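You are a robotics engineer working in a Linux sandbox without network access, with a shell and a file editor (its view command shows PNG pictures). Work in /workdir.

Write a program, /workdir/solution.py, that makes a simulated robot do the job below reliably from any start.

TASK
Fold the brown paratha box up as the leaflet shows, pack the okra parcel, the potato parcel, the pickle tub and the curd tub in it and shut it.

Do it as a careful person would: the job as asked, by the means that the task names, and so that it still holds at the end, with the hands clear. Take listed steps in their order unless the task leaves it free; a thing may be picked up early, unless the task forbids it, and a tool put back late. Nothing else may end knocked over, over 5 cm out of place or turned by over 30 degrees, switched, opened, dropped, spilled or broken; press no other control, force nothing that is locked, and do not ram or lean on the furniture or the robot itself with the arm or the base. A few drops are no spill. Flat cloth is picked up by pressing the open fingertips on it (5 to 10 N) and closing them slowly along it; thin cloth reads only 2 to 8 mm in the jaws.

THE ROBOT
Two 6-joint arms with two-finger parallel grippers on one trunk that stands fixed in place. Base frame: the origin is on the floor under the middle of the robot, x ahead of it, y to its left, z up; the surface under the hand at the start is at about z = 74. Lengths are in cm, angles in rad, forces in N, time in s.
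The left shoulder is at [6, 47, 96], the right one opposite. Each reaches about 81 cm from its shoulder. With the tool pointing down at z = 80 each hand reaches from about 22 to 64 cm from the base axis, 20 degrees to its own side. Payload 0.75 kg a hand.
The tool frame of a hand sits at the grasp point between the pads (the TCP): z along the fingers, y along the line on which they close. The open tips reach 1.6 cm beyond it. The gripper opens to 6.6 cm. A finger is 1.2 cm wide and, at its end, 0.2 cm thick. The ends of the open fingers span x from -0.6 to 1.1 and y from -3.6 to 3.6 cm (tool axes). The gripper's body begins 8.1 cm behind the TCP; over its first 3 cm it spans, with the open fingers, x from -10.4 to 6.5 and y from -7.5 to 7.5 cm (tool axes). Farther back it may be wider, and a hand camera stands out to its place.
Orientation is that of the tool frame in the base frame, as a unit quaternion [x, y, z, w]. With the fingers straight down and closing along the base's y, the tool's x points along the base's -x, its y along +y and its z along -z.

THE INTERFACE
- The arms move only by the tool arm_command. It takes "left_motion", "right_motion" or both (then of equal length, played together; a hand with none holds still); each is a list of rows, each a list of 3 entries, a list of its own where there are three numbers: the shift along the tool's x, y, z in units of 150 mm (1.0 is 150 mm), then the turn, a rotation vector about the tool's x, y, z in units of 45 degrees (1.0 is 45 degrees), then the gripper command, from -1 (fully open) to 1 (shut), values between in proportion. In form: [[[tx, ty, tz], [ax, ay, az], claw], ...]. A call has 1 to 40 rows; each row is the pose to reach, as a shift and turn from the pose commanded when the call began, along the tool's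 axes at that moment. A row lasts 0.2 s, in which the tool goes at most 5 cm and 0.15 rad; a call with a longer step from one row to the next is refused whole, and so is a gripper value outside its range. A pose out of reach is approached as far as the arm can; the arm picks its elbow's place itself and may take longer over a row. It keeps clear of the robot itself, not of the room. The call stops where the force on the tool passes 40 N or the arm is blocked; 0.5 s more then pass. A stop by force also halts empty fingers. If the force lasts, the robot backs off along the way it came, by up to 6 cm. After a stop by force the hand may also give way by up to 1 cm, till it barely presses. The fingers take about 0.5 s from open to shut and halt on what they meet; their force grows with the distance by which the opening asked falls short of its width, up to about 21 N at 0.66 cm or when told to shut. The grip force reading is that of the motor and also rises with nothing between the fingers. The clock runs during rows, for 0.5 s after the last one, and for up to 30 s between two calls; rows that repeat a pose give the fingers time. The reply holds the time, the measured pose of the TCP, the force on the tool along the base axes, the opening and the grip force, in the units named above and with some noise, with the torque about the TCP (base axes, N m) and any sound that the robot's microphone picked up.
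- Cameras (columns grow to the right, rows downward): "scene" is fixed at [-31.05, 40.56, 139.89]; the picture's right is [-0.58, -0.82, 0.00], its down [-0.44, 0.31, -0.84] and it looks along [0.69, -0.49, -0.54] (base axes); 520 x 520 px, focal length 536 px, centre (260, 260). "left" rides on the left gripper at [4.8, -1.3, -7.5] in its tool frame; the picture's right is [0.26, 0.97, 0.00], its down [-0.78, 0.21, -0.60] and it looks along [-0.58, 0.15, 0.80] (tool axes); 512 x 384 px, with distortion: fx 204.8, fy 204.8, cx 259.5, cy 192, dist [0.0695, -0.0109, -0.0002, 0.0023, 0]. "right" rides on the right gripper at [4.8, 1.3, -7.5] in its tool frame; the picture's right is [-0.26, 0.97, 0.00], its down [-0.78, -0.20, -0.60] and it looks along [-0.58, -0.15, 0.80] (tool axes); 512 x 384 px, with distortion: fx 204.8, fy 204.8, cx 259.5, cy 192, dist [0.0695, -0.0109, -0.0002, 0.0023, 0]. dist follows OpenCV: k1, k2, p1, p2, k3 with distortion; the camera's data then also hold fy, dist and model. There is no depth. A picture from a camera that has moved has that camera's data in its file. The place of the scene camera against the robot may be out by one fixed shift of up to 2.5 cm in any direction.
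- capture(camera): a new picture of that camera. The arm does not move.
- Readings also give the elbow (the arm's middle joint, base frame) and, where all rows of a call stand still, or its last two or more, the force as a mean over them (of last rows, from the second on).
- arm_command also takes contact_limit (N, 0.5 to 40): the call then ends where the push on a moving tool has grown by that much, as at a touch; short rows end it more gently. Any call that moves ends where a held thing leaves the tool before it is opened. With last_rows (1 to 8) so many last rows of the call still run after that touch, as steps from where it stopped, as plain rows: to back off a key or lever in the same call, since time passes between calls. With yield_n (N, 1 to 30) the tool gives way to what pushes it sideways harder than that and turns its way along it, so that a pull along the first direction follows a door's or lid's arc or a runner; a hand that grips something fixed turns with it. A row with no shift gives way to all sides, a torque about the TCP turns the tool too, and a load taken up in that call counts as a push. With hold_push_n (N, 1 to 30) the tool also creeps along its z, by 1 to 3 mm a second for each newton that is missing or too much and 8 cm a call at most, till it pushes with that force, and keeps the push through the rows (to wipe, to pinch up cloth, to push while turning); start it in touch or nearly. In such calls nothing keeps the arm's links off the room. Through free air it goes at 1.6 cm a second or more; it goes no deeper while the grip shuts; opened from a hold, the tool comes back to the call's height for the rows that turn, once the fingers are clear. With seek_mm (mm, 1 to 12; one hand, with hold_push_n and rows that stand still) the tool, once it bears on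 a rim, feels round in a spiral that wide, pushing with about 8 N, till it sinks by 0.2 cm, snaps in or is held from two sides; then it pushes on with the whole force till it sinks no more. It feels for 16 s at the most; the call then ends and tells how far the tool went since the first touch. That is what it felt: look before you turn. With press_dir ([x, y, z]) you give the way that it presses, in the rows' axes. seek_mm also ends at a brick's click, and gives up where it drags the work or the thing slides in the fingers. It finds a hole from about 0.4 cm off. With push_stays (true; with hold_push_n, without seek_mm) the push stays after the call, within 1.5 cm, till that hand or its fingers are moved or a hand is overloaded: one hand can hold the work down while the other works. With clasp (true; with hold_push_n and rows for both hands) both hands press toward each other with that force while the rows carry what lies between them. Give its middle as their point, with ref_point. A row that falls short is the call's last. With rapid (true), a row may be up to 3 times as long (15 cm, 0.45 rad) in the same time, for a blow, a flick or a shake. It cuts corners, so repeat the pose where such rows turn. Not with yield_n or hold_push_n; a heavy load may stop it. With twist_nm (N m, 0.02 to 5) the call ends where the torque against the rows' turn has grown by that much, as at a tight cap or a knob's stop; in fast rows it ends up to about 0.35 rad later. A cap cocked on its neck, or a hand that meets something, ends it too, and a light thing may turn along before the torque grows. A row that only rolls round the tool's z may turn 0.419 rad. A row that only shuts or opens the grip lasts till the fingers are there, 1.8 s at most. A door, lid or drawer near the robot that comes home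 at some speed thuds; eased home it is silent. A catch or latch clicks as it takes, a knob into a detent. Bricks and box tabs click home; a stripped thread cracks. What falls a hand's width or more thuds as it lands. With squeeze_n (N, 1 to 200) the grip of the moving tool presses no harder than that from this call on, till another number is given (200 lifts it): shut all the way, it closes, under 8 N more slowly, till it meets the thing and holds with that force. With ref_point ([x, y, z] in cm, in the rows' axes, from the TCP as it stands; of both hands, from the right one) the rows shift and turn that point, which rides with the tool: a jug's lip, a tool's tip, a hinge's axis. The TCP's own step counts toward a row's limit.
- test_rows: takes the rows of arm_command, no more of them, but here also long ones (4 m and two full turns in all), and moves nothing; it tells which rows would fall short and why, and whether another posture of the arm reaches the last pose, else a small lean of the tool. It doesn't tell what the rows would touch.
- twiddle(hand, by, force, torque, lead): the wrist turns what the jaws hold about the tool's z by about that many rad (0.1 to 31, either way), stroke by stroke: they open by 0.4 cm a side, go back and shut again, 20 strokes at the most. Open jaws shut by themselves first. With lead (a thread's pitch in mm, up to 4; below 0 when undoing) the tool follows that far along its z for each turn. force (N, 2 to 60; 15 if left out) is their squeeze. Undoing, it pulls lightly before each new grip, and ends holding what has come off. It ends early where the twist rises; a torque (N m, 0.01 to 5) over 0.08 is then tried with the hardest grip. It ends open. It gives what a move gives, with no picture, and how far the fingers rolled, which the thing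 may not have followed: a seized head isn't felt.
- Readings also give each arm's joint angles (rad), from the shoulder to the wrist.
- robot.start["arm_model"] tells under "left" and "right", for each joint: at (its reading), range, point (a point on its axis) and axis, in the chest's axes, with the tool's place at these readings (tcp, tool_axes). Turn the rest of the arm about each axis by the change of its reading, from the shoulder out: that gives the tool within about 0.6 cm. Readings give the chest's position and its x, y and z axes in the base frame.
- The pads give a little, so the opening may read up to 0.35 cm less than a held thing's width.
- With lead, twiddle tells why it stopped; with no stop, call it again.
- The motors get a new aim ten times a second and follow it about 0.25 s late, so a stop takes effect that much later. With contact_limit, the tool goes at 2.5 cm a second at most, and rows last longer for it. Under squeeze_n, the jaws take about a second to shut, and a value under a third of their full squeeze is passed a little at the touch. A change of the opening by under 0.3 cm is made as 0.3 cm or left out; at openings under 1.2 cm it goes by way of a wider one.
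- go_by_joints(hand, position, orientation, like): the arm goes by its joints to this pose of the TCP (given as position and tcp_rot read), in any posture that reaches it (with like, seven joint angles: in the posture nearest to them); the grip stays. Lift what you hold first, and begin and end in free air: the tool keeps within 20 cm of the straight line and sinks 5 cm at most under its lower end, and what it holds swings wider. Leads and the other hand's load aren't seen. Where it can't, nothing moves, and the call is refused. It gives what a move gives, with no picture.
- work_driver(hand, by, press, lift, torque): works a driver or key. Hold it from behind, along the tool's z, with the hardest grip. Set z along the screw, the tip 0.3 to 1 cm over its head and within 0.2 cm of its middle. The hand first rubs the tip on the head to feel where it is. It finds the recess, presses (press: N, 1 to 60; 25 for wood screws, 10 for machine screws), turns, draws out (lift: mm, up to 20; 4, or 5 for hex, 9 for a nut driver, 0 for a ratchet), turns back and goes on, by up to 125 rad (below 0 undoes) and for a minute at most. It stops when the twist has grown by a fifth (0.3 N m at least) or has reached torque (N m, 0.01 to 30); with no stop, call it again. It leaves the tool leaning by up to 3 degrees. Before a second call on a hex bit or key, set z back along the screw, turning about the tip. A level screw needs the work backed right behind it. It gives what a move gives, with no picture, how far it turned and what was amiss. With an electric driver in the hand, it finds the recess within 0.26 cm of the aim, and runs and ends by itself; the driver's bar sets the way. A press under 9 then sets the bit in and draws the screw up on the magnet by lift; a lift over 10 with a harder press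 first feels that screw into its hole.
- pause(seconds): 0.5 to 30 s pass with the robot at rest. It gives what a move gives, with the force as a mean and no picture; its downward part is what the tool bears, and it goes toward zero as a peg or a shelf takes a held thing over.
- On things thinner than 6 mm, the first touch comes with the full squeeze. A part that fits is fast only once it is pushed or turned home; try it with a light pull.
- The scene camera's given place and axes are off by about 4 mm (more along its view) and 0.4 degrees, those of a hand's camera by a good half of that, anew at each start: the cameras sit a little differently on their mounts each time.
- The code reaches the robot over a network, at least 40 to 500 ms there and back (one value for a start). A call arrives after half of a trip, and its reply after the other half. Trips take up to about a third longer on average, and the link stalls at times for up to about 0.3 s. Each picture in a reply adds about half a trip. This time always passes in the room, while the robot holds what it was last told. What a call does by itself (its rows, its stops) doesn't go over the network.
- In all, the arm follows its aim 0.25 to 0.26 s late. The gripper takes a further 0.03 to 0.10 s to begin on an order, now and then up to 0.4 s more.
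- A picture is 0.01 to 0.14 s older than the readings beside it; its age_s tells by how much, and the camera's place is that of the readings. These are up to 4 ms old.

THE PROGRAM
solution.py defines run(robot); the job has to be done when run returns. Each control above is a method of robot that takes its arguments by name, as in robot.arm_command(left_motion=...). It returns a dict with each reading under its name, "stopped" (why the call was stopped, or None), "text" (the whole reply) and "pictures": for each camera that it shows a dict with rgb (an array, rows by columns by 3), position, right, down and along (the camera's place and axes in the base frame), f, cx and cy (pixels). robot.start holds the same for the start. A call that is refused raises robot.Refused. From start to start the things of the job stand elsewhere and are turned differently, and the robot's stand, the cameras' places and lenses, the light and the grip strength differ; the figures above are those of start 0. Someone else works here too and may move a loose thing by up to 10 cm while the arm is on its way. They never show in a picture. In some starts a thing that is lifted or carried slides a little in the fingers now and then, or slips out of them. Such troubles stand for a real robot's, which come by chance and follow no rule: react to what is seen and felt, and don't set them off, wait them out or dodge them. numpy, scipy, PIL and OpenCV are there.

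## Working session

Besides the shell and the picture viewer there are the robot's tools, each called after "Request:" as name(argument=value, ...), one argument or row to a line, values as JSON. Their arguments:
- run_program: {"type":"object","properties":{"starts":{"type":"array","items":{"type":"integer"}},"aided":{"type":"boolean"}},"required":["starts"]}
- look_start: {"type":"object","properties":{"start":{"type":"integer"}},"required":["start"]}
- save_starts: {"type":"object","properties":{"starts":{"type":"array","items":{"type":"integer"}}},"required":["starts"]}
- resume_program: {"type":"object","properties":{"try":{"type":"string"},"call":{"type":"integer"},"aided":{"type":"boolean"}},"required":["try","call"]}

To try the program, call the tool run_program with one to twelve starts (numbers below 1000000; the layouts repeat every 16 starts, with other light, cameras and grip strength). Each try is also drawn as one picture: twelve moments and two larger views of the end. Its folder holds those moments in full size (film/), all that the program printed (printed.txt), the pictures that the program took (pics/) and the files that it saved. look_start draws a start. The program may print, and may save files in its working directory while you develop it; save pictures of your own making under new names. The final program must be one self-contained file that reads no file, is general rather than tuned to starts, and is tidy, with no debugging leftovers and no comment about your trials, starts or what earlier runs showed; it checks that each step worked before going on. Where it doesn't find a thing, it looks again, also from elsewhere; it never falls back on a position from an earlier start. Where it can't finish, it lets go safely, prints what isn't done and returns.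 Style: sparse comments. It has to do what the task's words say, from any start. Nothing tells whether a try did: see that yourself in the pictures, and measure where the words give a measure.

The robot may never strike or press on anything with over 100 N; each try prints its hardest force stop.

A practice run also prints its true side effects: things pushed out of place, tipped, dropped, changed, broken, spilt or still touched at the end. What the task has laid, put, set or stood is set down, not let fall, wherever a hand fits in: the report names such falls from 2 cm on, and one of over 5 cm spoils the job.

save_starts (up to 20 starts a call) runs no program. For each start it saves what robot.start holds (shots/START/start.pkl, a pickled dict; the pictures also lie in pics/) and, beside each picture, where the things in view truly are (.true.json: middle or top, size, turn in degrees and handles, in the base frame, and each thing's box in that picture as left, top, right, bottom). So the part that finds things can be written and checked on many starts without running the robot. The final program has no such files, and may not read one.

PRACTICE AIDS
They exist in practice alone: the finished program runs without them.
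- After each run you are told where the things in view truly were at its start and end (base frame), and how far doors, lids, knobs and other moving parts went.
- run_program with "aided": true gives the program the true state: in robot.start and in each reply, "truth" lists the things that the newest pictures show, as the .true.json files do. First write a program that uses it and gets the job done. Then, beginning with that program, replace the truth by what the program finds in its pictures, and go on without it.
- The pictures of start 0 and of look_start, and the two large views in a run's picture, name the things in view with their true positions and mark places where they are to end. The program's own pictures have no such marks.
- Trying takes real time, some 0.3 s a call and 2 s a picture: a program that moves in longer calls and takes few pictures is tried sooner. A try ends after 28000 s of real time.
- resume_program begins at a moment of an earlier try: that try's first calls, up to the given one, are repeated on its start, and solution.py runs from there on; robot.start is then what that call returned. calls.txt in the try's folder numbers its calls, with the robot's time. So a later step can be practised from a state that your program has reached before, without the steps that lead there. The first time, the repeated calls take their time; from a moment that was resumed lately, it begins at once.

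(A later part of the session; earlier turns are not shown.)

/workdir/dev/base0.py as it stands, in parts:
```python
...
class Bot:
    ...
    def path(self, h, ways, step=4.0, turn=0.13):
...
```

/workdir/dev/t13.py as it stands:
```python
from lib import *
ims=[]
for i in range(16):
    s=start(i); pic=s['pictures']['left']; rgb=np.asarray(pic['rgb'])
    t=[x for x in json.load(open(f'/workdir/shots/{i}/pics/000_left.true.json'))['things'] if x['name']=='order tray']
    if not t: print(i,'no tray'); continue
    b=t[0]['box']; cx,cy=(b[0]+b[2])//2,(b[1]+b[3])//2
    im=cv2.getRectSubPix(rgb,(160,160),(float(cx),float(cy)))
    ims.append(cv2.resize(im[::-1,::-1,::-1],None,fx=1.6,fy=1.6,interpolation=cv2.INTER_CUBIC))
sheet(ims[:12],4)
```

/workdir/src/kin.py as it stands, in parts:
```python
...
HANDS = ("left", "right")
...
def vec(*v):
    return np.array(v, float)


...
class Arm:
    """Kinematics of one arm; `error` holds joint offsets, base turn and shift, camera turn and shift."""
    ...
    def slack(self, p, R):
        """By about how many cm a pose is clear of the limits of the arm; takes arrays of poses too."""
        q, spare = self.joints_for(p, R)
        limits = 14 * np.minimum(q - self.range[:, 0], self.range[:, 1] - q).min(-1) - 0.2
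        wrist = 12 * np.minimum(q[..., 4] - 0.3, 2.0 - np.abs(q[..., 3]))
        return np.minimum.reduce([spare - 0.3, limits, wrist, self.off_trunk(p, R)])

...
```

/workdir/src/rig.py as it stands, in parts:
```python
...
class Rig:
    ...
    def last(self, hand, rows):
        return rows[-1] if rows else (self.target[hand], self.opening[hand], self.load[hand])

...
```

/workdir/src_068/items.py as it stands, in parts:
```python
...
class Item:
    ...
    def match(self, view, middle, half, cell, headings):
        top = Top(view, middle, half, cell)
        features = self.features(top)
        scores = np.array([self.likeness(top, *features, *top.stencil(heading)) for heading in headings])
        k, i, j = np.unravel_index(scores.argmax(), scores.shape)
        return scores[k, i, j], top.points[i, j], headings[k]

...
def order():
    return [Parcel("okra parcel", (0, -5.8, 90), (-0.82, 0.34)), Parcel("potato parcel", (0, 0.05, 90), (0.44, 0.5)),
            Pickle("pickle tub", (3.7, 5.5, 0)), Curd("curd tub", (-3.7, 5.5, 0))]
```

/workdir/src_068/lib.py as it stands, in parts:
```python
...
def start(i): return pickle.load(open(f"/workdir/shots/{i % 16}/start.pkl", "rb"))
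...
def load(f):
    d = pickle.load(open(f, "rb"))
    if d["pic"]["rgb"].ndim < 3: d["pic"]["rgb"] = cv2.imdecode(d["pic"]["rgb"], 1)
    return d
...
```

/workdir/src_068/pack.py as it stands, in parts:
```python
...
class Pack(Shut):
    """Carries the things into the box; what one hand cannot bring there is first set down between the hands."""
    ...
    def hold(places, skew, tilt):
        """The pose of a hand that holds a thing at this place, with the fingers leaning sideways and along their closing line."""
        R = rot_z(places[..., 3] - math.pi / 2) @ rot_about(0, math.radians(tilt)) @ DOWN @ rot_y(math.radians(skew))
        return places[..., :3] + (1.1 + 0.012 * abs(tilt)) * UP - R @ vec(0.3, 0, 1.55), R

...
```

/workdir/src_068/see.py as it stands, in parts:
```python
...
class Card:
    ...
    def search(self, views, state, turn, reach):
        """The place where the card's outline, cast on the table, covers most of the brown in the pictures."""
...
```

```bash
cd /workdir/src; grep -E "^9(2[0-9]|3[0-9]|4[0-6]) " ../runs/068_start20/log.txt | cut -c1-260 | sed 's/|.*MOVED/MOVED/; s/|.*//' ; grep -E "^9(8[0-9]|9[0-3]) " ../runs/068_start21/log.txt | sed 's/|[^M]*MOVED/MOVED/; s/|.*//' | cut -c1-260;  python3 t13.py 68 21 976,978,992,995 2; cat t13.py
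```

```text
920 t1688.3 l 21 at [62.7  14.14 85.9 ] err [-0.08  0.16  0.72] [-1.3 -0.1  0.4] F [-7.6  5.4 -0.5] gap 5.52 0.1 
922 t1690.5 l 2 at [63.35 13.75 81.03] err [ 0.14 -0.08  0.84] [-1.3 -0.4  0.2] F [ 1.1 -0.3  1.7] gap 5.52 0.0 
923 t1691.7 l 1 at [63.35 13.63 80.25] err [ 0.15 -0.2   0.06] [-1.3 -0.7  0.1] F [-6.3  3.7  0.8] gap 5.52 0.1 
924 t1692.9 l 1 at [62.91 13.94 79.7 ] err [-0.29  0.1  -0.49] [ 0.1  0.5 -0. ] F [-3.9  1.7 -0.2] gap 5.52 0.0 
925 t1694.1 l 1 at [62.9  13.96 79.7 ] err [-0.31  0.12 -0.48] [ 0.1  0.5 -0. ] F [-2.8  2.8  0.4] gap 5.52 0.0 
926 t1695.3 l 1 at [62.9  13.95 79.7 ] err [-0.31  0.11 -0.49] [ 0.1  0.5 -0. ] F [-4.2  2.1  0.4] gap 5.52 0.1 
927 t1697.0 l 3 at [62.76 13.78 77.2 ] err [-0.45 -0.05  0.02] [ 0.2  0.1 -0. ] F [ 2.8 -1.8  2.8] gap 5.52 0.1 
928 t1699.2 l 3 at [62.69 13.81 76.74] err [-0.51 -0.03 -0.44] [ 0.3  0.3 -0. ] F [-7.   4.4  2.2] gap 4.78 6.2 MOVED okra parcel [63.4, 14.7, 75.6] y148 t0
929 t1700.7 l 3 at [62.69 13.81 76.74] err [-0.51 -0.03 -0.44] [ 0.4  0.3 -0. ] F [-6.4  4.   3.1] gap 4.78 6.4 
930 t1703.4 l 2 at [63.11 13.57 82.64] err [-0.09 -0.27  1.25] [-0.2 -0.4  0.2] F [-1.4  0.6  1.6] gap 2.05 0.1 stopped in row 2 (left hand): the held thing left the tool; the commanded pose is now the measured one 
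931 t1705.0 l 3 at [62.94 13.71 81.49] err [-0.18  0.14 -1.13] [ 0.4  0.5 -0.1] F [ 3.5 -2.3 -2. ] gap 3.04 0.1 
932 t1706.6 l 3 at [62.18 14.25 91.08] err [0.19 0.02 0.77] [-0.6 -1.2 -0. ] F [ 8.7 -5.6  0. ] gap 5.54 0.1 
934 t1712.1 l 19 at [53.09 18.61 98.76] err [-0.03  0.04  0.76] [-0.7 -1.1 -0.3] F [ 6.  -4.2  2. ] gap 6.55 0.1 
936 t1717.0 l 12 at [63.22 14.44 86.15] err [ 0.11 -0.1   0.98] [-0.6 -1.2 -0.3] F [-7.   4.3  0. ] gap 5.54 0.1 
938 t1719.3 l 2 at [63.5  14.25 81.14] err [ 0.16 -0.23  0.95] [-0.6 -1.  -0.2] F [-0.5  0.8  1.7] gap 5.54 0.1 
939 t1720.5 l 1 at [63.25 14.43 79.37] err [-0.09 -0.04 -0.81] [ 0.1  0.3 -0.2] F [-7.   3.2  1. ] gap 5.54 0.0 
940 t1721.7 l 1 at [63.31 14.42 79.95] err [-0.04 -0.05 -0.23] [-0.1  0.3 -0.2] F [ 2.  -1.8 -2.3] gap 5.54 0.0 
941 t1723.3 l 3 at [63.31 14.4  77.03] err [-0.03 -0.07 -0.16] [-0.5 -0.1 -0.3] F [ 5.5 -3.   4.5] gap 5.5 0.1 
942 t1725.8 l 3 at [63.19 14.47 76.64] err [-0.15 -0.   -0.55] [-0.3  0.  -0.1] F [ 0.1 -1.   3.4] gap 4.81 7.0 
943 t1727.5 l 3 at [63.17 14.48 76.64] err [-0.18  0.01 -0.55] [-0.2  0.2 -0.1] F [-4.9  2.   3.3] gap 4.83 6.8 
944 t1729.4 l 2 at [63.25 14.7  80.94] err [-0.09  0.23 -0.45] [0.2 0.3 0.2] F [-7.2  3.2 -0.4] gap 3.24 0.0 stopped in row 2 (left hand): the held thing left the tool; the commanded pose is now the measured one 
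945 t1731.0 l 3 at [63.24 14.63 80.79] err [ 0.02 -0.06 -0.06] [-0.3 -0.1  0. ] F [ 2.2 -1.  -1.7] gap 4.26 0.2 
946 t1732.6 l 3 at [62.81 14.98 89.81] err [ 0.27 -0.09  1.11] [-0.7 -1.3  0.2] F [ 1.5 -1.  -2.8] gap 5.54 0.1 
980 t1393.8 l 1 at [57.51  9.24 80.14] err [ 0.11 -0.08  0.09] [-0.4 -0.3 -0.2] F [-2.   2.   1.1] gap 5.93 0.0 
981 t1395.2 l 3 at [57.4   9.12 77.16] err [ 0.   -0.2   0.11] [-0.3 -0.3 -0.3] F [ 1.  -1.8  2.5] gap 5.93 0.1 
982 t1397.4 l 3 at [57.21  9.3  76.39] err [-0.19 -0.02 -0.66] [ 0.2 -0.2 -0.4] F [-4.4  4.2  0.1] gap 4.54 4.0 MOVED okra parcel [58.0, 9.8, 75.7] y137 t3
983 t1398.6 l 3 at [57.2  9.3 76.4] err [-0.19 -0.02 -0.65] [ 0.2 -0.2 -0.4] F [-5.2  4.7  0.3] gap 4.54 3.8 
984 t1400.1 l 2 at [57.32  9.12 81.02] err [-0.07 -0.2  -0.23] [-0.2 -0.5 -0.3] F [ 4.8 -4.4 -3.9] gap 4.38 4.6 MOVED okra parcel [58.2, 9.4, 78.7] y137 t13
985 t1402.3 l 8 at [33.77  3.27 80.62] err [ 0.02 -0.11 -0.03] [-0.4 -0.7 -0.8] F [ 4.2 -4.2 -0.9] gap 4.38 4.3 MOVED okra parcel [34.3, 4.0, 78.3] y178 t15 MOVED potato parcel [42.2, 16.1, 75.6] y123 t0 MOVED pickle tub [37.3, 2.1, 75.8] y126 t0 MOVED curd tu
986 t1403.1 l 1 at [33.87  3.11 80.42] err [ 0.12 -0.27  0.67] [-1.  -1.  -0.5] F [-0.8 -0.5  2.3] gap 4.39 4.3 MOVED okra parcel [34.4, 3.8, 78.1] y179 t16
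987 t1403.9 l 1 at [33.97  3.31 79.73] err [ 0.23 -0.07 -0.02] [-0.1 -0.7 -0.2] F [-3.4  6.   4.6] gap 4.43 5.7 MOVED okra parcel [34.4, 4.0, 78.1] y179 t16
988 t1404.8 l 1 at [33.98  3.36 79.69] err [ 0.23 -0.03 -0.06] [-0.  -0.1 -0. ] F [-2.   4.   2.6] gap 4.42 4.9 
989 t1406.2 l 4 at [34.23  3.21 78.17] err [ 0.48 -0.17  1.47] [-0.7 -1.1  1. ] F [-4.5  8.1 22.6] gap 4.39 4.8 MOVED okra parcel [34.3, 4.0, 78.0] y-179 t16 MOVED pickle tub [37.6, 1.9, 75.8] y126 t0 MOVED curd tub [29.8, 7.8, 76.1] y112 t11
990 t1408.5 l 3 at [34.25  3.11 78.17] err [ 0.5  -0.28  1.47] [-1.  -1.4  1.3] F [ 1.7 -3.3 -0.4] gap 5.39 0.0 MOVED okra parcel [34.7, 4.2, 77.2] y173 t35 MOVED pickle tub [38.6, 1.5, 75.8] y121 t0 MOVED curd tub [29.9, 7.9, 75.8] y114 t0
991 t1409.7 l 3 at [33.64  3.5  84.19] err [-0.1   0.11 -0.52] [0.6 0.6 0.5] F [ 0.3  0.3 -3.6] gap 5.78 0.1 MOVED okra parcel [34.5, 4.3, 77.1] y174 t34
993 t1414.0 l 16 at [ 29.92  38.12 101.75] err [-0.08  0.12 -0.25] [-1.8  0.1  0.1] F [ 3.9 -1.2  2.1] gap 6.49 0.0 
from lib import *
ims=[]
for a in sys.argv[1].split(","):
    run,i,n=map(int,a.split(":"))
    f=sorted(glob.glob(f"/workdir/runs/{run:03d}_start{i}/p*.pkl"),key=lambda f:abs(int(f[-8:-4])-int(n)))[0]
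    im=load(f)["pic"]["rgb"][::-1,::-1,::-1].copy(); s=float(sys.argv[3]) if len(sys.argv)>3 else 1
    im=cv2.resize(im,None,fx=s,fy=s,interpolation=cv2.INTER_CUBIC); cv2.putText(im,"%d:%s"%(i,f[-8:-4]),(5,20),0,0.6,(255,255,0),2); ims.append(im)
sheet(ims,int(sys.argv[2]) if len(sys.argv)>2 else 3)Traceback (most recent call last):
  File "/workdir/src/t13.py", line 4, in <module>
    run,i,n=map(int,a.split(":"))
    ^^^^^^^
ValueError: not enough values to unpack (expected 3, got 1)
```

View /workdir/v/m.png

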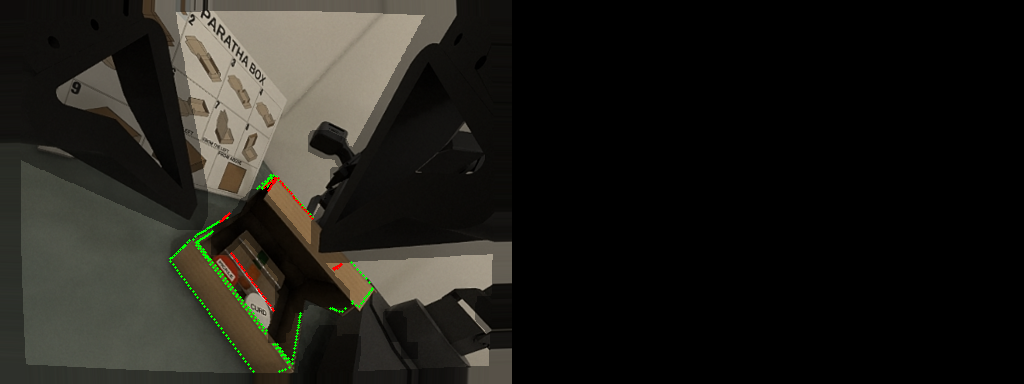

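```bash
cd /workdir/src; cat > p1.py <<'EOF'
import sys,re,glob,numpy as np
num=lambda s:np.array([float(v) for v in re.findall(r"-?\d+\.?\d*(?:e-?\d+)?",s)])
for run in sys.argv[1].split(","):
  for d in sorted(glob.glob("/workdir/runs/%03d_start*"%int(run))):
    L=open(d+"/log.txt").read().split("\n"); last={}; cur=None; out=[]
    for l in L:
        for m in re.finditer(r"MOVED (\w+ \w+) \[(.*?)\] y(\S+) t(\S+)",l): last[m[1]]=(num(m[2]),float(m[4]))
        m=re.match(r"ITEM \d+ (\w+ \w+) True \S+ \[(.*?)\]",l)
        if m: last[m[1]]=(num(m[2]),last.get(m[1],(0,0))[1])
        m=re.match(r"ROUTE (\d+) (\w+ \w+) (\w+) \((.*?)\)",l)
        if m: cur=dict(n=m[1],name=m[2],hand=m[3][0],g=m[4].replace(" ",""),rel=[],grip=0)
        m=re.match(r"(\d+) t\S+ (\w) (\d+) at \[(.*?)\] err \[(.*?)\].*gap (\S+) (\S+)",l)
        if m and cur and cur["name"] in last and 3.5<float(m[6])<5.1 and float(m[7])>2:
            c,t=last[cur["name"]]; cur["rel"].append((num(m[4])[2]-c[2],t,float(m[6]),float(m[7]),np.linalg.norm((num(m[4])-c)[:2])))
        m=re.match(r"BRING (\d+) (\w+ \w+) (\w+)",l)
        if m and cur:
            r=cur["rel"]
            out.append("%s%s:%s(%s) %s"%(cur["name"][:3],cur["n"],cur["hand"],cur["g"],"" if m[3]=="True" else "LOST ")+(" ".join("%.1f/%.0f"%x[:2] for x in (r[1:2]+r[2:3]+r[-2:-1]))+" f%.0f"%r[min(2,len(r)-1)][3] if r else "")); cur=None
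    print("==",d[-11:]," | ".join(out))
EOF
python3 p1.py 68; python3 - <<'EOF'
import json,glob
for t in json.load(open(glob.glob('/workdir/shots/0/pics/*scene.true.json')[0])):
    if isinstance(t,dict) and ('parcel' in t['name'] or 'tub' in t['name'] or 'tray' in t['name']): print(t)
EOF
```

```text
== /068_start1 okr801:l(0,0) 1.0/0 1.0/0 1.1/1 f7 | okr818:r(0,0) 1.2/0 1.2/0 1.2/1 f7 | pot836:l(0,0) 1.3/0 1.3/0 1.4/1 f3 | pot856:r(0,0) 1.4/0 1.3/0 1.4/1 f4 | pic886:r(-12,0) 1.0/0 1.0/0 1.0/1 f4 | cur903:r(-12,0) 1.0/0 1.0/0 1.0/1 f6
== 068_start12 
== 068_start14 okr918:l(0,0) 1.4/0 1.3/0 1.4/0 f6 | okr936:r(0,0) 1.3/0 1.3/0 1.7/1 f6 | pot952:l(0,0) 1.0/0 1.0/0 1.0/1 f6 | pot968:r(0,0) 1.2/0 1.2/0 1.2/0 f4 | pic986:l(0,0) 1.0/0 1.0/0 1.0/0 f8 | pic1004:r(0,0) 0.6/0 0.4/3 0.4/2 f5 | cur1021:l(-12,0) 1.2/0 1.2/0 1.2/0 f6 | cur1037:r(0,0) 0.8/0 0.8/0 0.9/0 f7
== 068_start15 
== 068_start16 okr1235:l(0,0) 1.2/0 1.1/0 1.2/1 f5 | okr1253:r(0,0) 1.0/0 1.0/0 1.2/1 f7 | pot1271:l(0,0) 1.3/0 1.3/0 1.2/1 f6 | pot1291:r(0,0) 1.2/0 1.2/0 1.3/0 f7 | pic1321:l(-12,0) 1.3/1 1.3/1 1.2/0 f6 | pic1339:r(0,0) 1.0/0 1.0/0 1.1/0 f7 | cur1360:l(0,0) 0.7/0 0.7/0 0.7/0 f6 | cur1380:r(0,0) 1.0/0 1.1/0 1.2/0 f6
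== 068_start18 okr999:r(24,0) 1.2/0 1.2/0 1.4/1 f6 | pot1019:l(24,0) 1.1/0 1.2/0 1.1/4 f6 | pot1039:r(12,0) 1.6/0 1.6/0 1.7/1 f5 | pic1062:r(0,0) 1.1/0 1.1/0 1.1/1 f3 | cur1088:r(-12,0) 1.2/0 1.2/0 1.3/1 f7
== 068_start19 okr944:r(-12,0) 1.2/0 1.2/0 1.2/1 f5 | pot990:l(0,0) 1.0/0 1.0/0 0.9/1 f7 | pot1007:r(0,0) 1.3/0 1.3/0 1.4/0 f6 | pic1025:r(24,0) 0.9/0 0.9/0 1.1/0 f7 | cur1046:l(0,0) 1.0/0 1.0/0 0.9/1 f6 | cur1063:r(0,0) 1.2/0 1.2/0 1.3/1 f6
== 068_start20 okr919:l(0,17) LOST 1.1/0 1.1/0 f6 | okr935:l(0,-17) LOST 1.0/0 1.0/0 f7 | okr961:l(0,-17) LOST 1.3/0 1.3/0 f6 | okr974:l(-12,-17) LOST 1.3/0 1.3/0 f7 | okr988:l(12,17) LOST 1.5/0 1.5/0 f3 | okr1004:l(0,17) LOST 1.2/0 1.2/0 f7 | okr1017:l(0,-17) LOST 1.8/0 1.8/0 f6 | okr1033:l(0,17) LOST 1.3/0 1.3/0 f7
== 068_start21 okr976:l(12,10) 0.7/3 2.3/13 1.6/16 f5
== 068_start22 okr821:l(0,0) 1.4/0 1.3/1 1.4/1 f7 | okr838:r(0,0) 1.1/0 1.2/0 1.8/1 f3 | pot857:l(0,0) 1.3/0 1.3/0 1.4/0 f6 | pot889:r(12,0) 1.4/0 1.4/0 1.4/1 f6 | pic906:l(0,0) 0.9/0 0.9/0 0.9/0 f6 | pic927:r(0,0) 0.8/0 0.8/0 0.8/0 f6 | cur943:l(0,0) 1.1/0 1.1/0 1.1/1 f4 | cur961:r(0,0) 0.8/0 0.8/0 0.9/1 f3
== 068_start23 okr884:l(0,0) 0.9/0 0.9/0 0.9/1 f5 | okr903:r(0,0) 1.4/0 1.4/1 1.4/2 f3 | pot925:l(0,0) 1.4/0 1.4/0 1.4/0 f6 | pot942:r(0,0) 1.3/0 1.3/1 1.4/3 f6 | pic982:r(24,0) 1.4/0 1.4/0 1.4/1 f6 | cur1004:r(-12,0) 1.2/0 1.2/0 1.3/1 f6
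== /068_start9 okr807:l(12,0) 1.1/0 1.1/0 0.9/1 f3 | okr824:r(0,0) 1.4/0 1.3/0 1.5/1 f6 | pot845:l(0,0) 1.4/0 1.4/0 1.4/1 f6 | pot864:r(0,0) 1.4/0 1.3/0 1.5/0 f4 | pic882:r(-12,0) 1.2/0 1.2/0 1.3/1 f3 | cur896:r(24,0) 0.5/0 0.5/0 0.7/1 f6
```

Request:
save_starts(
  starts=[16,17,18,19,20,21,22,23,24,25,26,27,28,29,30,31,36,37,52,53],
)

```text
shots/16: start.pkl, pics/000_scene.true.json, pics/000_right.true.json, pics/000_left.true.json
shots/17: start.pkl, pics/000_scene.true.json, pics/000_right.true.json, pics/000_left.true.json
shots/18: start.pkl, pics/000_scene.true.json, pics/000_right.true.json, pics/000_left.true.json
shots/19: start.pkl, pics/000_scene.true.json, pics/000_right.true.json, pics/000_left.true.json
shots/20: start.pkl, pics/000_scene.true.json, pics/000_right.true.json, pics/000_left.true.json
shots/21: start.pkl, pics/000_scene.true.json, pics/000_right.true.json, pics/000_left.true.json
shots/22: start.pkl, pics/000_scene.true.json, pics/000_right.true.json, pics/000_left.true.json
shots/23: start.pkl, pics/000_scene.true.json, pics/000_right.true.json, pics/000_left.true.json
shots/24: start.pkl, pics/000_scene.true.json, pics/000_right.true.json, pics/000_left.true.json
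shots/25: start.pkl, pics/000_scene.true.json, pics/000_right.true.json, pics/000_left.true.json
shots/26: start.pkl, pics/000_scene.true.json, pics/000_right.true.json, pics/000_left.true.json
shots/27: start.pkl, pics/000_scene.true.json, pics/000_right.true.json, pics/000_left.true.json
shots/28: start.pkl, pics/000_scene.true.json, pics/000_right.true.json, pics/000_left.true.json
shots/29: start.pkl, pics/000_scene.true.json, pics/000_right.true.json, pics/000_left.true.json
shots/30: start.pkl, pics/000_scene.true.json, pics/000_right.true.json, pics/000_left.true.json
shots/31: start.pkl, pics/000_scene.true.json, pics/000_right.true.json, pics/000_left.true.json
shots/36: start.pkl, pics/000_scene.true.json, pics/000_right.true.json, pics/000_left.true.json
shots/37: start.pkl, pics/000_scene.true.json, pics/000_right.true.json, pics/000_left.true.json
shots/52: start.pkl, pics/000_scene.true.json, pics/000_right.true.json, pics/000_left.true.json
shots/53: start.pkl, pics/000_scene.true.json, pics/000_right.true.json, pics/000_left.true.json
```

```bash
cd /workdir/src; cat > p2.py <<'EOF'
from lib import *
for i in sorted([int(os.path.basename(d)) for d in glob.glob("/workdir/shots/*")],key=lambda i:(i%16,i)):
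    T={}
    for f in glob.glob(f"/workdir/shots/{i}/pics/*true.json"):
        J=json.load(open(f)); J=J if isinstance(J,list) else J.get("things",J)
        for t in J: T[t["name"]]=t
    s=pickle.load(open(f"/workdir/shots/{i}/start.pkl","rb")); A={h:Arm(h,s) for h in HANDS}; out=[]
    if i==0: print([(k,T[k].get("size")) for k in T if "box" not in k])
    for it in order():
        if it.name not in T: out.append("?"); continue
        t=T[it.name]; pl=vec(*t["centre"][:2],74.4,math.radians(t.get("yaw",0))); need=99
        for tilt in np.arange(0,25,1.0):
            best=max(A[h].slack(*Pack.hold(pl+(0,0,0,a),sk,sg*tilt)) for h in HANDS for a in (it.TURNS if len(it.TURNS)<3 else it.TURNS) for sk in (0,12,24,35,-12,-24) for sg in ((1,-1) if tilt else (1,)))
            if best>0: need=tilt; break
        out.append("%s [%.0f %.0f] %.0f"%(it.name[:3],*pl[:2],need)+(" y%.0f"%(t["yaw"]%180) if it.name.startswith("okra") else ""))
    b=T.get("brown paratha box",{}); tr=[t for k,t in T.items() if k.endswith("tray")]
    print(i%16,i,*out,"| box",b.get("centre",[0,0])[:2],round(b.get("yaw",0)%360-180),"| tray",[t["centre"][:2] for t in tr])
EOF
python3 p2.py
```

```text
[('okra parcel', [4.4, 12.5, 2.4]), ('potato parcel', [4.4, 12.5, 2.4]), ('pickle tub', [5.0, 5.0, 2.8]), ('curd tub', [5.0, 5.0, 2.8]), ('order tray', [15.0, 25.0, 1.3])]
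0 0 okr [44 25] 0 y56 pot [40 20] 0 pic [54 19] 0 cur [50 13] 0 | box [30.2, -18.8] -37 | tray [[46.1, 19.8]]
0 16 okr [44 25] 0 y56 pot [40 20] 0 pic [54 19] 0 cur [50 13] 0 | box [30.2, -18.8] -37 | tray [[46.1, 19.8]]
1 1 okr [46 9] 0 y133 pot [41 14] 0 pic [37 0] 0 cur [32 6] 0 | box [32.5, -30.1] 6 | tray [[40.3, 8.3]]
1 17 okr [46 9] 0 y133 pot [41 14] 0 pic [37 0] 0 cur [32 6] 0 | box [32.5, -30.1] 6 | tray [[40.3, 8.3]]
2 2 okr [44 1] 0 y99 pot [43 8] 0 pic [32 -1] 0 cur [31 6] 0 | box [34.7, -37.1] 3 | tray [[38.9, 3.9]]
2 18 okr [44 1] 0 y99 pot [43 8] 0 pic [32 -1] 0 cur [31 6] 0 | box [34.7, -37.1] 3 | tray [[38.9, 3.9]]
3 3 okr [37 2] 0 y24 pot [43 4] 0 pic [32 13] 0 cur [38 16] 0 | box [36.4, -29.6] 14 | tray [[38.1, 7.3]]
3 19 okr [37 2] 0 y24 pot [43 4] 0 pic [32 13] 0 cur [38 16] 0 | box [36.3, -29.7] 14 | tray [[38.1, 7.3]]
4 4 okr [64 14] 18 y148 pot [58 18] 0 pic [58 4] 0 cur [51 8] 0 | box [43.6, -25.6] -5 | tray [[58.4, 12.2]]
4 20 okr [64 14] 18 y148 pot [58 18] 0 pic [58 4] 0 cur [51 8] 0 | box [43.6, -25.6] -5 | tray [[58.4, 12.2]]
4 36 okr [64 14] 18 y148 pot [58 18] 0 pic [58 4] 0 cur [51 8] 0 | box [43.6, -25.6] -5 | tray []
4 52 okr [64 14] 18 y148 pot [58 18] 0 pic [58 4] 0 cur [51 8] 0 | box [43.6, -25.6] -5 | tray [[58.4, 12.2]]
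5 5 okr [58 10] 11 y136 pot [53 14] 0 pic [50 1] 0 cur [44 6] 0 | box [49.7, -27.2] 9 | tray [[52.2, 8.6]]
5 21 okr [58 10] 11 y136 pot [53 14] 0 pic [50 1] 0 cur [44 6] 0 | box [49.7, -27.2] 9 | tray [[52.2, 8.6]]
5 37 okr [58 10] 11 y136 pot [53 14] 0 pic [50 1] 0 cur [44 6] 0 | box [49.7, -27.2] 9 | tray [[52.2, 8.6]]
5 53 okr [58 10] 11 y136 pot [53 14] 0 pic [50 1] 0 cur [44 6] 0 | box [49.7, -27.2] 9 | tray []
6 6 okr [45 31] 0 y42 pot [40 26] 0 pic [53 22] 0 cur [48 17] 0 | box [38.6, -13.0] -7 | tray [[45.5, 25.0]]
6 22 okr [45 31] 0 y42 pot [40 26] 0 pic [53 22] 0 cur [48 17] 0 | box [38.6, -13.0] -7 | tray [[45.5, 25.0]]
7 7 okr [49 15] 0 y179 pot [42 15] 0 pic [49 3] 0 cur [42 3] 0 | box [33.8, -26.0] -25 | tray [[45.2, 10.5]]
7 23 okr [49 15] 0 y179 pot [42 15] 0 pic [49 3] 0 cur [42 3] 0 | box [33.8, -26.0] -25 | tray [[45.2, 10.5]]
8 8 okr [57 21] 0 y146 pot [51 25] 0 pic [51 10] 0 cur [45 14] 0 | box [42.5, -11.5] -16 | tray [[51.7, 18.7]]
8 24 okr [57 21] 0 y146 pot [51 25] 0 pic [51 10] 0 cur [45 14] 0 | box [42.5, -11.5] -16 | tray [[51.7, 18.7]]
9 9 okr [51 8] 0 y110 pot [49 14] 0 pic [40 3] 0 cur [37 10] 0 | box [27.0, -28.3] -13 | tray [[45.6, 9.0]]
9 25 okr [51 8] 0 y110 pot [49 14] 0 pic [40 3] 0 cur [37 10] 0 | box [27.0, -28.3] -13 | tray [[45.6, 9.0]]
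10 10 okr [42 16] 0 y78 pot [40 9] 0 pic [54 14] 0 cur [52 7] 0 | box [33.2, -27.6] -28 | tray [[45.5, 11.6]]
10 26 okr [42 16] 0 y78 pot [40 9] 0 pic [54 14] 0 cur [52 6] 0 | box [33.1, -27.6] -28 | tray [[45.5, 11.6]]
11 11 okr [47 22] 0 y119 pot [43 27] 0 pic [36 15] 0 cur [32 22] 0 | box [41.9, -17.5] 1 | tray []
11 27 okr [47 22] 0 y119 pot [43 27] 0 pic [36 15] 0 cur [32 22] 0 | box [41.9, -17.5] 1 | tray [[40.8, 22.1]]
12 12 okr [41 20] 0 y84 pot [42 26] 0 pic [29 21] 0 cur [29 28] 0 | box [27.9, -9.9] -16 | tray [[36.5, 23.4]]
12 28 okr [41 20] 0 y84 pot [42 26] 0 pic [29 21] 0 cur [29 28] 0 | box [27.9, -9.9] -16 | tray [[36.5, 23.4]]
13 13 okr [36 14] 0 y171 pot [43 13] 0 pic [37 26] 0 cur [45 25] 0 | box [39.3, -15.7] 10 | tray [[40.0, 17.8]]
13 29 okr [36 14] 0 y171 pot [43 13] 0 pic [37 26] 0 cur [45 25] 0 | box [39.3, -15.7] 10 | tray [[40.0, 17.8]]
14 14 okr [41 17] 0 y93 pot [41 10] 0 pic [53 18] 0 cur [54 11] 0 | box [33.2, -23.1] 8 | tray [[45.9, 13.9]]
14 30 okr [41 17] 0 y93 pot [41 10] 0 pic [53 18] 0 cur [54 11] 0 | box [33.2, -23.1] 8 | tray []
15 15 okr [49 16] 0 y96 pot [48 22] 0 pic [37 14] 0 cur [36 21] 0 | box [35.1, -20.5] 5 | tray [[44.0, 18.5]]
15 31 okr [49 16] 0 y96 pot [48 22] 0 pic [37 14] 0 cur [36 21] 0 | box [35.1, -20.5] 5 | tray [[44.0, 18.5]]
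```

```bash
cd /workdir/src; ./lg.py 68 15 594 620 rlw,l,bw,lf | cut -c1-170; grep -E "^60[6-8] " ../runs/068_start15/log.txt | cut -c1-400; python3 t15.py 68:15:594,68:15:609,68:15:611,68:15:613 2
```

```text
SEE 594 r2 share 0.98 [ 40.84 -12.77] -8 err [-0.46 0.03] 0.3 rlw=22/20
PLAN 594 fold the right lid wing here (0, 0) slack 0.6 room 3.7
595 r4 -11.2,-25.8,2.4 e0.2,0.4,0.1 F1,-1,2 g6.53/0  | 41.3,-12.8 -8 lf=64 rlw=20
596 r1 -11.3,-26.0,2.3 e0.1,0.2,-0.1 F2,1,2 g6.53/0  | 41.3,-12.8 -8 lf=64 rlw=20
597 r1 -11.3,-26.3,2.2 e0.0,-0.1,-0.1 F2,2,-1 g6.53/0  | 41.3,-12.8 -8 lf=64 rlw=20
598 r3 -10.3,-26.5,2.0 e-0.1,-0.3,-0.2 F-3,-1,1 g6.53/0  | 41.3,-12.8 -8 lf=64 rlw=20
599 r1 -10.8,-26.3,2.1 e0.1,-0.2,-0.0 F-0,-2,-1 g6.53/0  | 41.4,-12.7 -7 lf=64 rlw=20
600 r2 -10.8,-26.4,1.5 e-0.1,-0.2,-0.2 F-4,-1,6 g6.49/0  | 41.4,-12.7 -7 lf=64 rlw=20
601 r2 -10.8,-26.4,1.5 e-0.1,-0.2,-0.2 F-3,-1,12 g6.51/0  | 41.4,-12.7 -7 lf=64 rlw=20
TAKE 601 right lid wing rest 22 inside 2.2 depth 1.68 skew 0
602 r5 -10.4,-26.4,2.0 e-0.0,-0.3,-0.2 F-0,1,14 g6.0/6  | 41.4,-12.7 -7 lf=64 rlw=33
603 r5 -9.9,-26.4,2.4 e-0.1,-0.2,-0.2 F-6,-1,22 g5.65/4  | 41.4,-12.7 -7 lf=64 rlw=48
604 r5 -9.4,-26.4,2.6 e-0.1,-0.3,-0.2 F-4,-1,25 g5.24/3  | 41.4,-12.7 -7 lf=64 rlw=62
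605 r4 -8.9,-26.4,2.7 e-0.2,-0.3,-0.2 F-4,-1,23 g4.84/2  | 41.4,-12.7 -7 lf=64 rlw=72
606 r4 -8.7,-26.4,2.7 e-0.6,-0.3,-0.2 F-10,-0,26 g4.36/3  | 41.4,-12.7 -7 lf=64 rlw=80
BEND 606 to 79
607 r24 -9.4,-26.3,2.7 e-9.0,0.0,-12.8 F1,-1,4 g4.33/0 STOP1:held | 41.6,-12.7 -6 lf=64 rlw=71
608 r24 -11.3,-26.0,15.5 e-0.2,-0.6,-0.1 F-4,-2,0 g6.47/0  | 52.1,-14.7 -6 28 bw=-4 l=-7 lf=64 rlw=38
SEE 609 r1 share 0.32 [54.09 -3. ] -26 err [ 1.99 11.6 ] -20.2 l=-1/-7 rlw=38/38
610 r13 -5.7,-26.4,24.3 e0.3,-0.0,0.3 F-3,4,1 g6.47/0  | 61.6,-26.9 -86 51 bw=6 l=9 lf=64 rlw=38
SEE 611 r1 share 0.14 [ 52.78 -22.32] -34 err [-8.82 4.58] 51.6 l=-1/9 rlw=8/38
612 r4 -9.2,-22.3,24.3 e0.4,-0.1,0.3 F-0,-5,-1 g6.47/0  | 68.9,-28.2 -70 41 bw=7 l=48 lf=64 rlw=38
SEE 613 r1 share 0.23 [ 49.16 -25.12] -38 err [-19.84 3.08] 31.8 bw=0/7 l=-1/48 rlw=4/38
614 r8 -10.8,-19.8,24.4 e-0.1,-0.1,0.4 F-7,4,2 g6.47/0  | 52.5,-23.5 -90 25 bw=2 l=23 lf=64 rlw=38
SEE 615 r1 share 0.34 [ 56.4 -23.19] 20 err [3.9 0.31] 109.6 l=-1/23 rlw=38/38
FAIL 615 lid_flaps Trouble('the box was lost from sight')
BALK 615 [' File "solution.py", line 1010, in look_from', ' self.watch(hand)', ' ~~~~~~~~~~^^^^^^', ' File "solution.py", line 988, in watch']
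PLAN 615 set the back ears square here (-25, 12, 25) slack -9.6 room -15.5 -> [ 41. -12.5 0. ] (0, 0, -1)
616 r17 2.7,-5.1,16.0 e0.2,0.1,0.4 F1,-2,0 g6.47/0  | 52.5,-23.5 -90 25 bw=2
SEE 617 r1 share 0.29 [ 54.46 -22.22] 23 err [1.96 1.28] 112.8 l=-1/23 rlw=38/38
618 r16 9.9,-2.0,24.4 e0.2,0.0,0.4 F1,1,-2 g6.47/0  | 52.5,-23.5 -90 25 bw=2
SEE 619 r1 share 0.37 [ 55.16 -16.67] 26 err [2.66 6.83] 115.8 l=-1/23 rlw=107/38
620 r3 14.2,4.8,24.4 e0.5,-0.1,0.4 F-0,-10,-2 g6.47/0  | 52.5,-23.5 -90 25 bw=2
606 t857.4 r 4 at [ 29.5  -37.85  76.7 ] err [-0.6  -0.19 -0.21] [ 1.1  1.9 -0.7] F [-9.7  0.7 26. ] gap 4.36 3.3 | [41.4, -12.7, 74.1] -7  lbe=69 llw=93 ls=90 lf=64 rbe=67 rfe=90 rlw=80 rs=89
607 t858.5 r 24 at [ 29.49 -37.83  76.74] err [ -8.93   0.95 -12.81] [ 2.4 10.  -0.4] F [ 0.9 -0.8  4. ] gap 4.33 0.2 stopped in row 1 (right hand): the held thing left the tool; the commanded pose is now the measured one | [41.6, -12.7, 74.1] -6  lbe=69 llw=93 ls=90 lf=64 rbe=67 rfe=90 rlw=71 rs=89
608 t863.9 r 24 at [ 38.19 -39.37  89.48] err [-0.22 -0.58 -0.07] [ 0.8  0.3 -0.3] F [-4.6 -1.6  0.5] gap 6.47 0.2 | [52.1, -14.7, 87.9] -6 28 bw=-4 lbe=69 llw=93 ls=90 l=-7 lf=64 rbe=67 rlw=38 rs=89
```

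View /workdir/v/m.png

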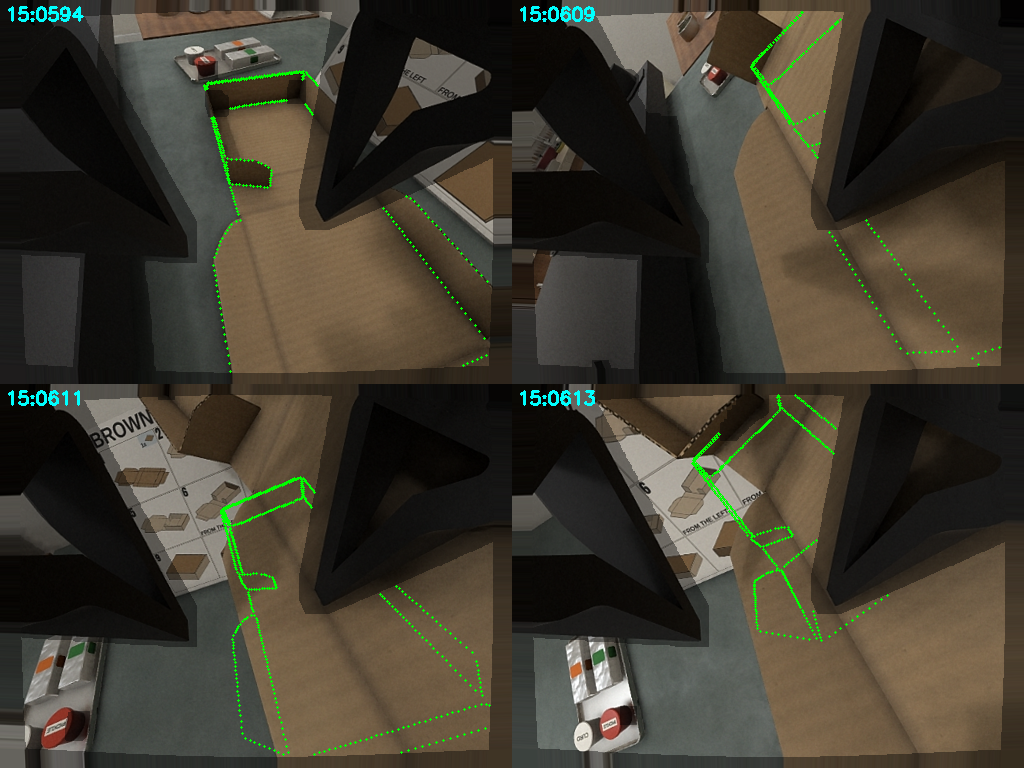

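```bash
cd /workdir/src; tail -45 ../solution.py; cat ../runs/069*/printed.txt | head -40; cat > f9.py <<'EOF'
import sys,re,glob,numpy as np,collections,math
G=collections.defaultdict(list)
for run in sys.argv[1].split(","):
  for d in sorted(glob.glob("/workdir/runs/%03d_start*"%int(run))):
    L=open(d+"/log.txt").read().split("\n"); tag=""
    def box(l):
        m=re.search(r"\| \[(.*?), (.*?), (.*?)\] (\S+)",l); return m and np.array([float(x) for x in m.groups()])
    for i,l in enumerate(L):
        if l.startswith("TAKE"): name=re.match(r"TAKE \d+ (.*) rest",l)[1].split()[-1]; b0=box(L[i-1]); tag=(re.findall(r"var (\S+)",l)+[""])[0]
        if l.startswith("BEND"):
            b1=box(L[i-1]); j=i+1
            while L[j][:1].isdigit(): j+=1
            b2=box(L[j-1]); to=int(l.split()[-1])
            if b0 is not None and b1 is not None and b2 is not None: G[tag,name,"first" if to in(20,51) else "mid" if to<135 else "last"].append((np.linalg.norm((b1-b0)[:2]),np.linalg.norm((b2-b1)[:2])))
for k,v in sorted(G.items()): v=np.array(v); print(k,len(v),"bend",np.percentile(v[:,0],(50,90,100)).round(1),"release",np.percentile(v[:,1],(10,50,90,100)).round(1))
EOF
python3 f9.py 68
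```

```text
    def fly(self, hand, p, R, gap=FULL_GAP, over=0.0, **options):
        """Rises to the height `over`, travels and comes down again."""
        p0, R0 = self.goal(hand)
        self.sag[hand] = 0.6 * self.sag[hand]
        rows = self.rows(hand, [(vec(*p0[:2], over), R0)] if p0[2] < over - 0.5 else [])
        rows = self.joint_rows(hand, vec(*p[:2], max(over, p[2])), R, gap, rows)
        arrived = self.play(hand, self.rows(hand, [(p, R)] if p[2] < over else [], after=rows), **options)
        if arrived and hand in self.adrift:
            self.pin(hand)
        return arrived

    def pin(self, hand):
        """Rows count from the robot's own aim, which a stop shifts; this sets it outright."""
        self.sag[hand] = np.zeros(6)
        q = self.target[hand] + self.arms[hand].droop(self.target[hand])[0] + self.lead[hand]
        p, R = self.arms[hand].forward(q)
        try:
            self.reading = self.robot.go_by_joints(hand=hand, position=p.tolist(), orientation=Rotation.from_matrix(R).as_quat().tolist(),
                                                   like=np.insert(q, 2, 0).tolist())
        except self.robot.Refused:
            return
        self.aim[hand] = p, R
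        self.adrift.remove(hand)

    def park(self, hand, over=0.0):
        place = vec(30, 38 if hand == "left" else -52, 102)
        return np.linalg.norm(self.goal(hand)[0] - place) < 2 or self.fly(hand, place, DOWN, over=over)
def run(robot):
    np.set_printoptions(precision=2, suppress=True, linewidth=200)
    rig = Rig(robot)
    def show(tag, h):
        p, R = rig.pose(h); g, G = rig.goal(h)
        print(tag, h, "t%.1f" % rig.reading["time"], p - g, np.degrees(rotvec(R @ G.T)), rig.adrift, rig.gap(h), rig.reading["stopped"])
    for h, s in (("right", -1), ("left", 1)):
        rig.adrift = set()
        for p, R in ((vec(34, 56 * s, 90), DOWN), (vec(45, 20 * s, 88), rot_z(1.2) @ DOWN @ rot_y(0.3)), (vec(30, 15 * s, 92), rot_z(-2.0 * s) @ DOWN)):
            rig.fly(h, p, R, 3.0); show("fly", h)
            rig.aim[h] = rig.aim[h][0] + (0.3, 0.5, -1.0), rig.aim[h][1] @ rot((0.03, -0.03, 0))
            rig.grip(h, 3.0); show(" spoilt", h)
            rig.adrift = {h}; rig.pin(h); show(" pinned", h)
            print([l for l in rig.reading["text"].split("\n") if not l.startswith(("left_", "right_", "chest", "time"))])
            rig.grip(h, 3.0); show(" null", h)
            rig.move(h, (p - 8 * UP, R)); show(" down", h)
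        rig.park(h)
fly right t2.4 [ 0.06  0.16 -0.09] [ 0.26 -0.3  -0.22] set() 3.01 None
 spoilt right t3.7 [-0.48 -0.28  0.69] [2.02 1.48 0.11] set() 3.01 None
 pinned right t4.7 [-0.1  -0.09  0.07] [ 0.33 -0.08 -0.27] set() 3.01 None
[]
 null right t5.9 [-0.07 -0.07  0.06] [ 0.14 -0.02 -0.32] set() 3.01 None
 down right t7.2 [-0.11 -0.21 -0.01] [-0.06 -0.2  -0.57] set() 3.01 None
fly right t10.1 [-0.29  0.31  0.  ] [-0.05  0.32  0.56] set() 3.01 None
 spoilt right t11.3 [-0.34 -0.27  1.08] [-1.15  1.85  0.04] set() 3.01 None
 pinned right t12.3 [0.14 0.04 0.31] [0.05 0.32 0.28] set() 3.01 None
[]
 null right t13.6 [0.14 0.05 0.28] [0.12 0.23 0.29] set() 3.01 None
 down right t14.8 [-0.1  -0.11 -0.02] [-0.08  0.13  0.1 ] set() 3.01 None
fly right t17.1 [-0.06 -0.06 -0.08] [-0.16  0.12 -0.  ] set() 3.01 None
 spoilt right t18.4 [-0.5  -0.64  0.64] [-2.61  1.13  0.25] set() 3.01 None
 pinned right t19.4 [-0.15  0.11  0.23] [-0.08 -0.27  0.34] set() 3.01 None
[]
 null right t20.6 [-0.17  0.1   0.19] [-0.02 -0.18  0.3 ] set() 3.01 None
 down right t21.9 [-0.3   0.09  0.1 ] [0.16 0.06 0.53] set() 3.01 None
fly left t29.9 [ 0.16  0.05 -0.06] [-0.34 -0.03 -0.07] set() 3.01 None
 spoilt left t31.1 [-0.46 -0.51  0.6 ] [ 1.16  1.89 -0.17] set() 3.01 None
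 pinned left t32.1 [0.01 0.12 0.47] [ 0.64 -0.55 -0.45] set() 3.01 None
[]
 null left t33.4 [0.   0.11 0.44] [ 0.6  -0.44 -0.45] set() 3.01 None
 down left t34.6 [-0.09  0.01  0.14] [ 0.17  0.08 -0.1 ] set() 3.01 None
fly left t37.8 [-0.29 -0.09 -0.05] [ 0.22 -0.1  -0.59] set() 3.01 None
 spoilt left t39.1 [-0.54 -0.63  1.  ] [-0.8   1.92 -0.94] set() 3.01 None
 pinned left t40.0 [-0.04 -0.34  0.19] [-0.4   0.08 -0.22] set() 3.01 None
[]
 null left t41.3 [-0.02 -0.26  0.12] [-0.12 -0.07 -0.37] set() 3.01 None
 down left t42.6 [-0.14 -0.14  0.  ] [-0.02 -0.05 -0.38] set() 3.01 None
fly left t48.9 [-0.08  0.1  -0.1 ] [0.2  0.15 0.  ] set() 3.01 None
 spoilt left t50.1 [-0.7  -0.2   0.56] [ 1.62 -2.03 -0.39] set() 3.01 None
 pinned left t51.0 [-0.11  0.06  0.54] [ 0.15 -0.55 -0.22] set() 3.01 None
[]
 null left t52.3 [-0.13  0.06  0.53] [ 0.12 -0.5  -0.31] set() 3.01 None
 down left t53.6 [-0.18 -0.05  0.02] [ 0.05 -0.13 -0.45] set() 3.01 None
('', 'flap', 'first') 11 bend [0.  0.5 0.6] release [0.  0.2 0.4 0.4]
('', 'flap', 'mid') 11 bend [0.1 0.4 0.4] release [0.1 0.5 0.7 2.5]
('', 'side', 'first') 33 bend [0.1 0.5 0.8] release [0.  0.2 0.4 0.5]
('', 'side', 'last') 22 bend [0.1 0.3 1.3] release [0.1 0.2 0.3 2.1]
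('', 'side', 'mid') 41 bend [0.1 0.5 0.9] release [0.2 0.6 1.6 2.4]
('', 'wall', 'first') 23 bend [0.1 0.5 0.6] release [0.2 0.4 0.8 0.9]
('', 'wall', 'last') 12 bend [0.1 0.2 0.4] release [0.1 0.2 0.4 0.5]
('', 'wall', 'mid') 34 bend [0.2 0.4 0.7] release [0.3 0.7 1.6 2.7]
('', 'wing', 'first') 30 bend [0.1 0.2 0.4] release [0.  0.1 0.3 0.5]
('', 'wing', 'last') 12 bend [0.2 0.4 0.6] release [0.3 0.4 0.6 0.9]
('', 'wing', 'mid') 10 bend [0.1 0.4 0.5] release [ 0.2  0.4  1.7 10.9]
```

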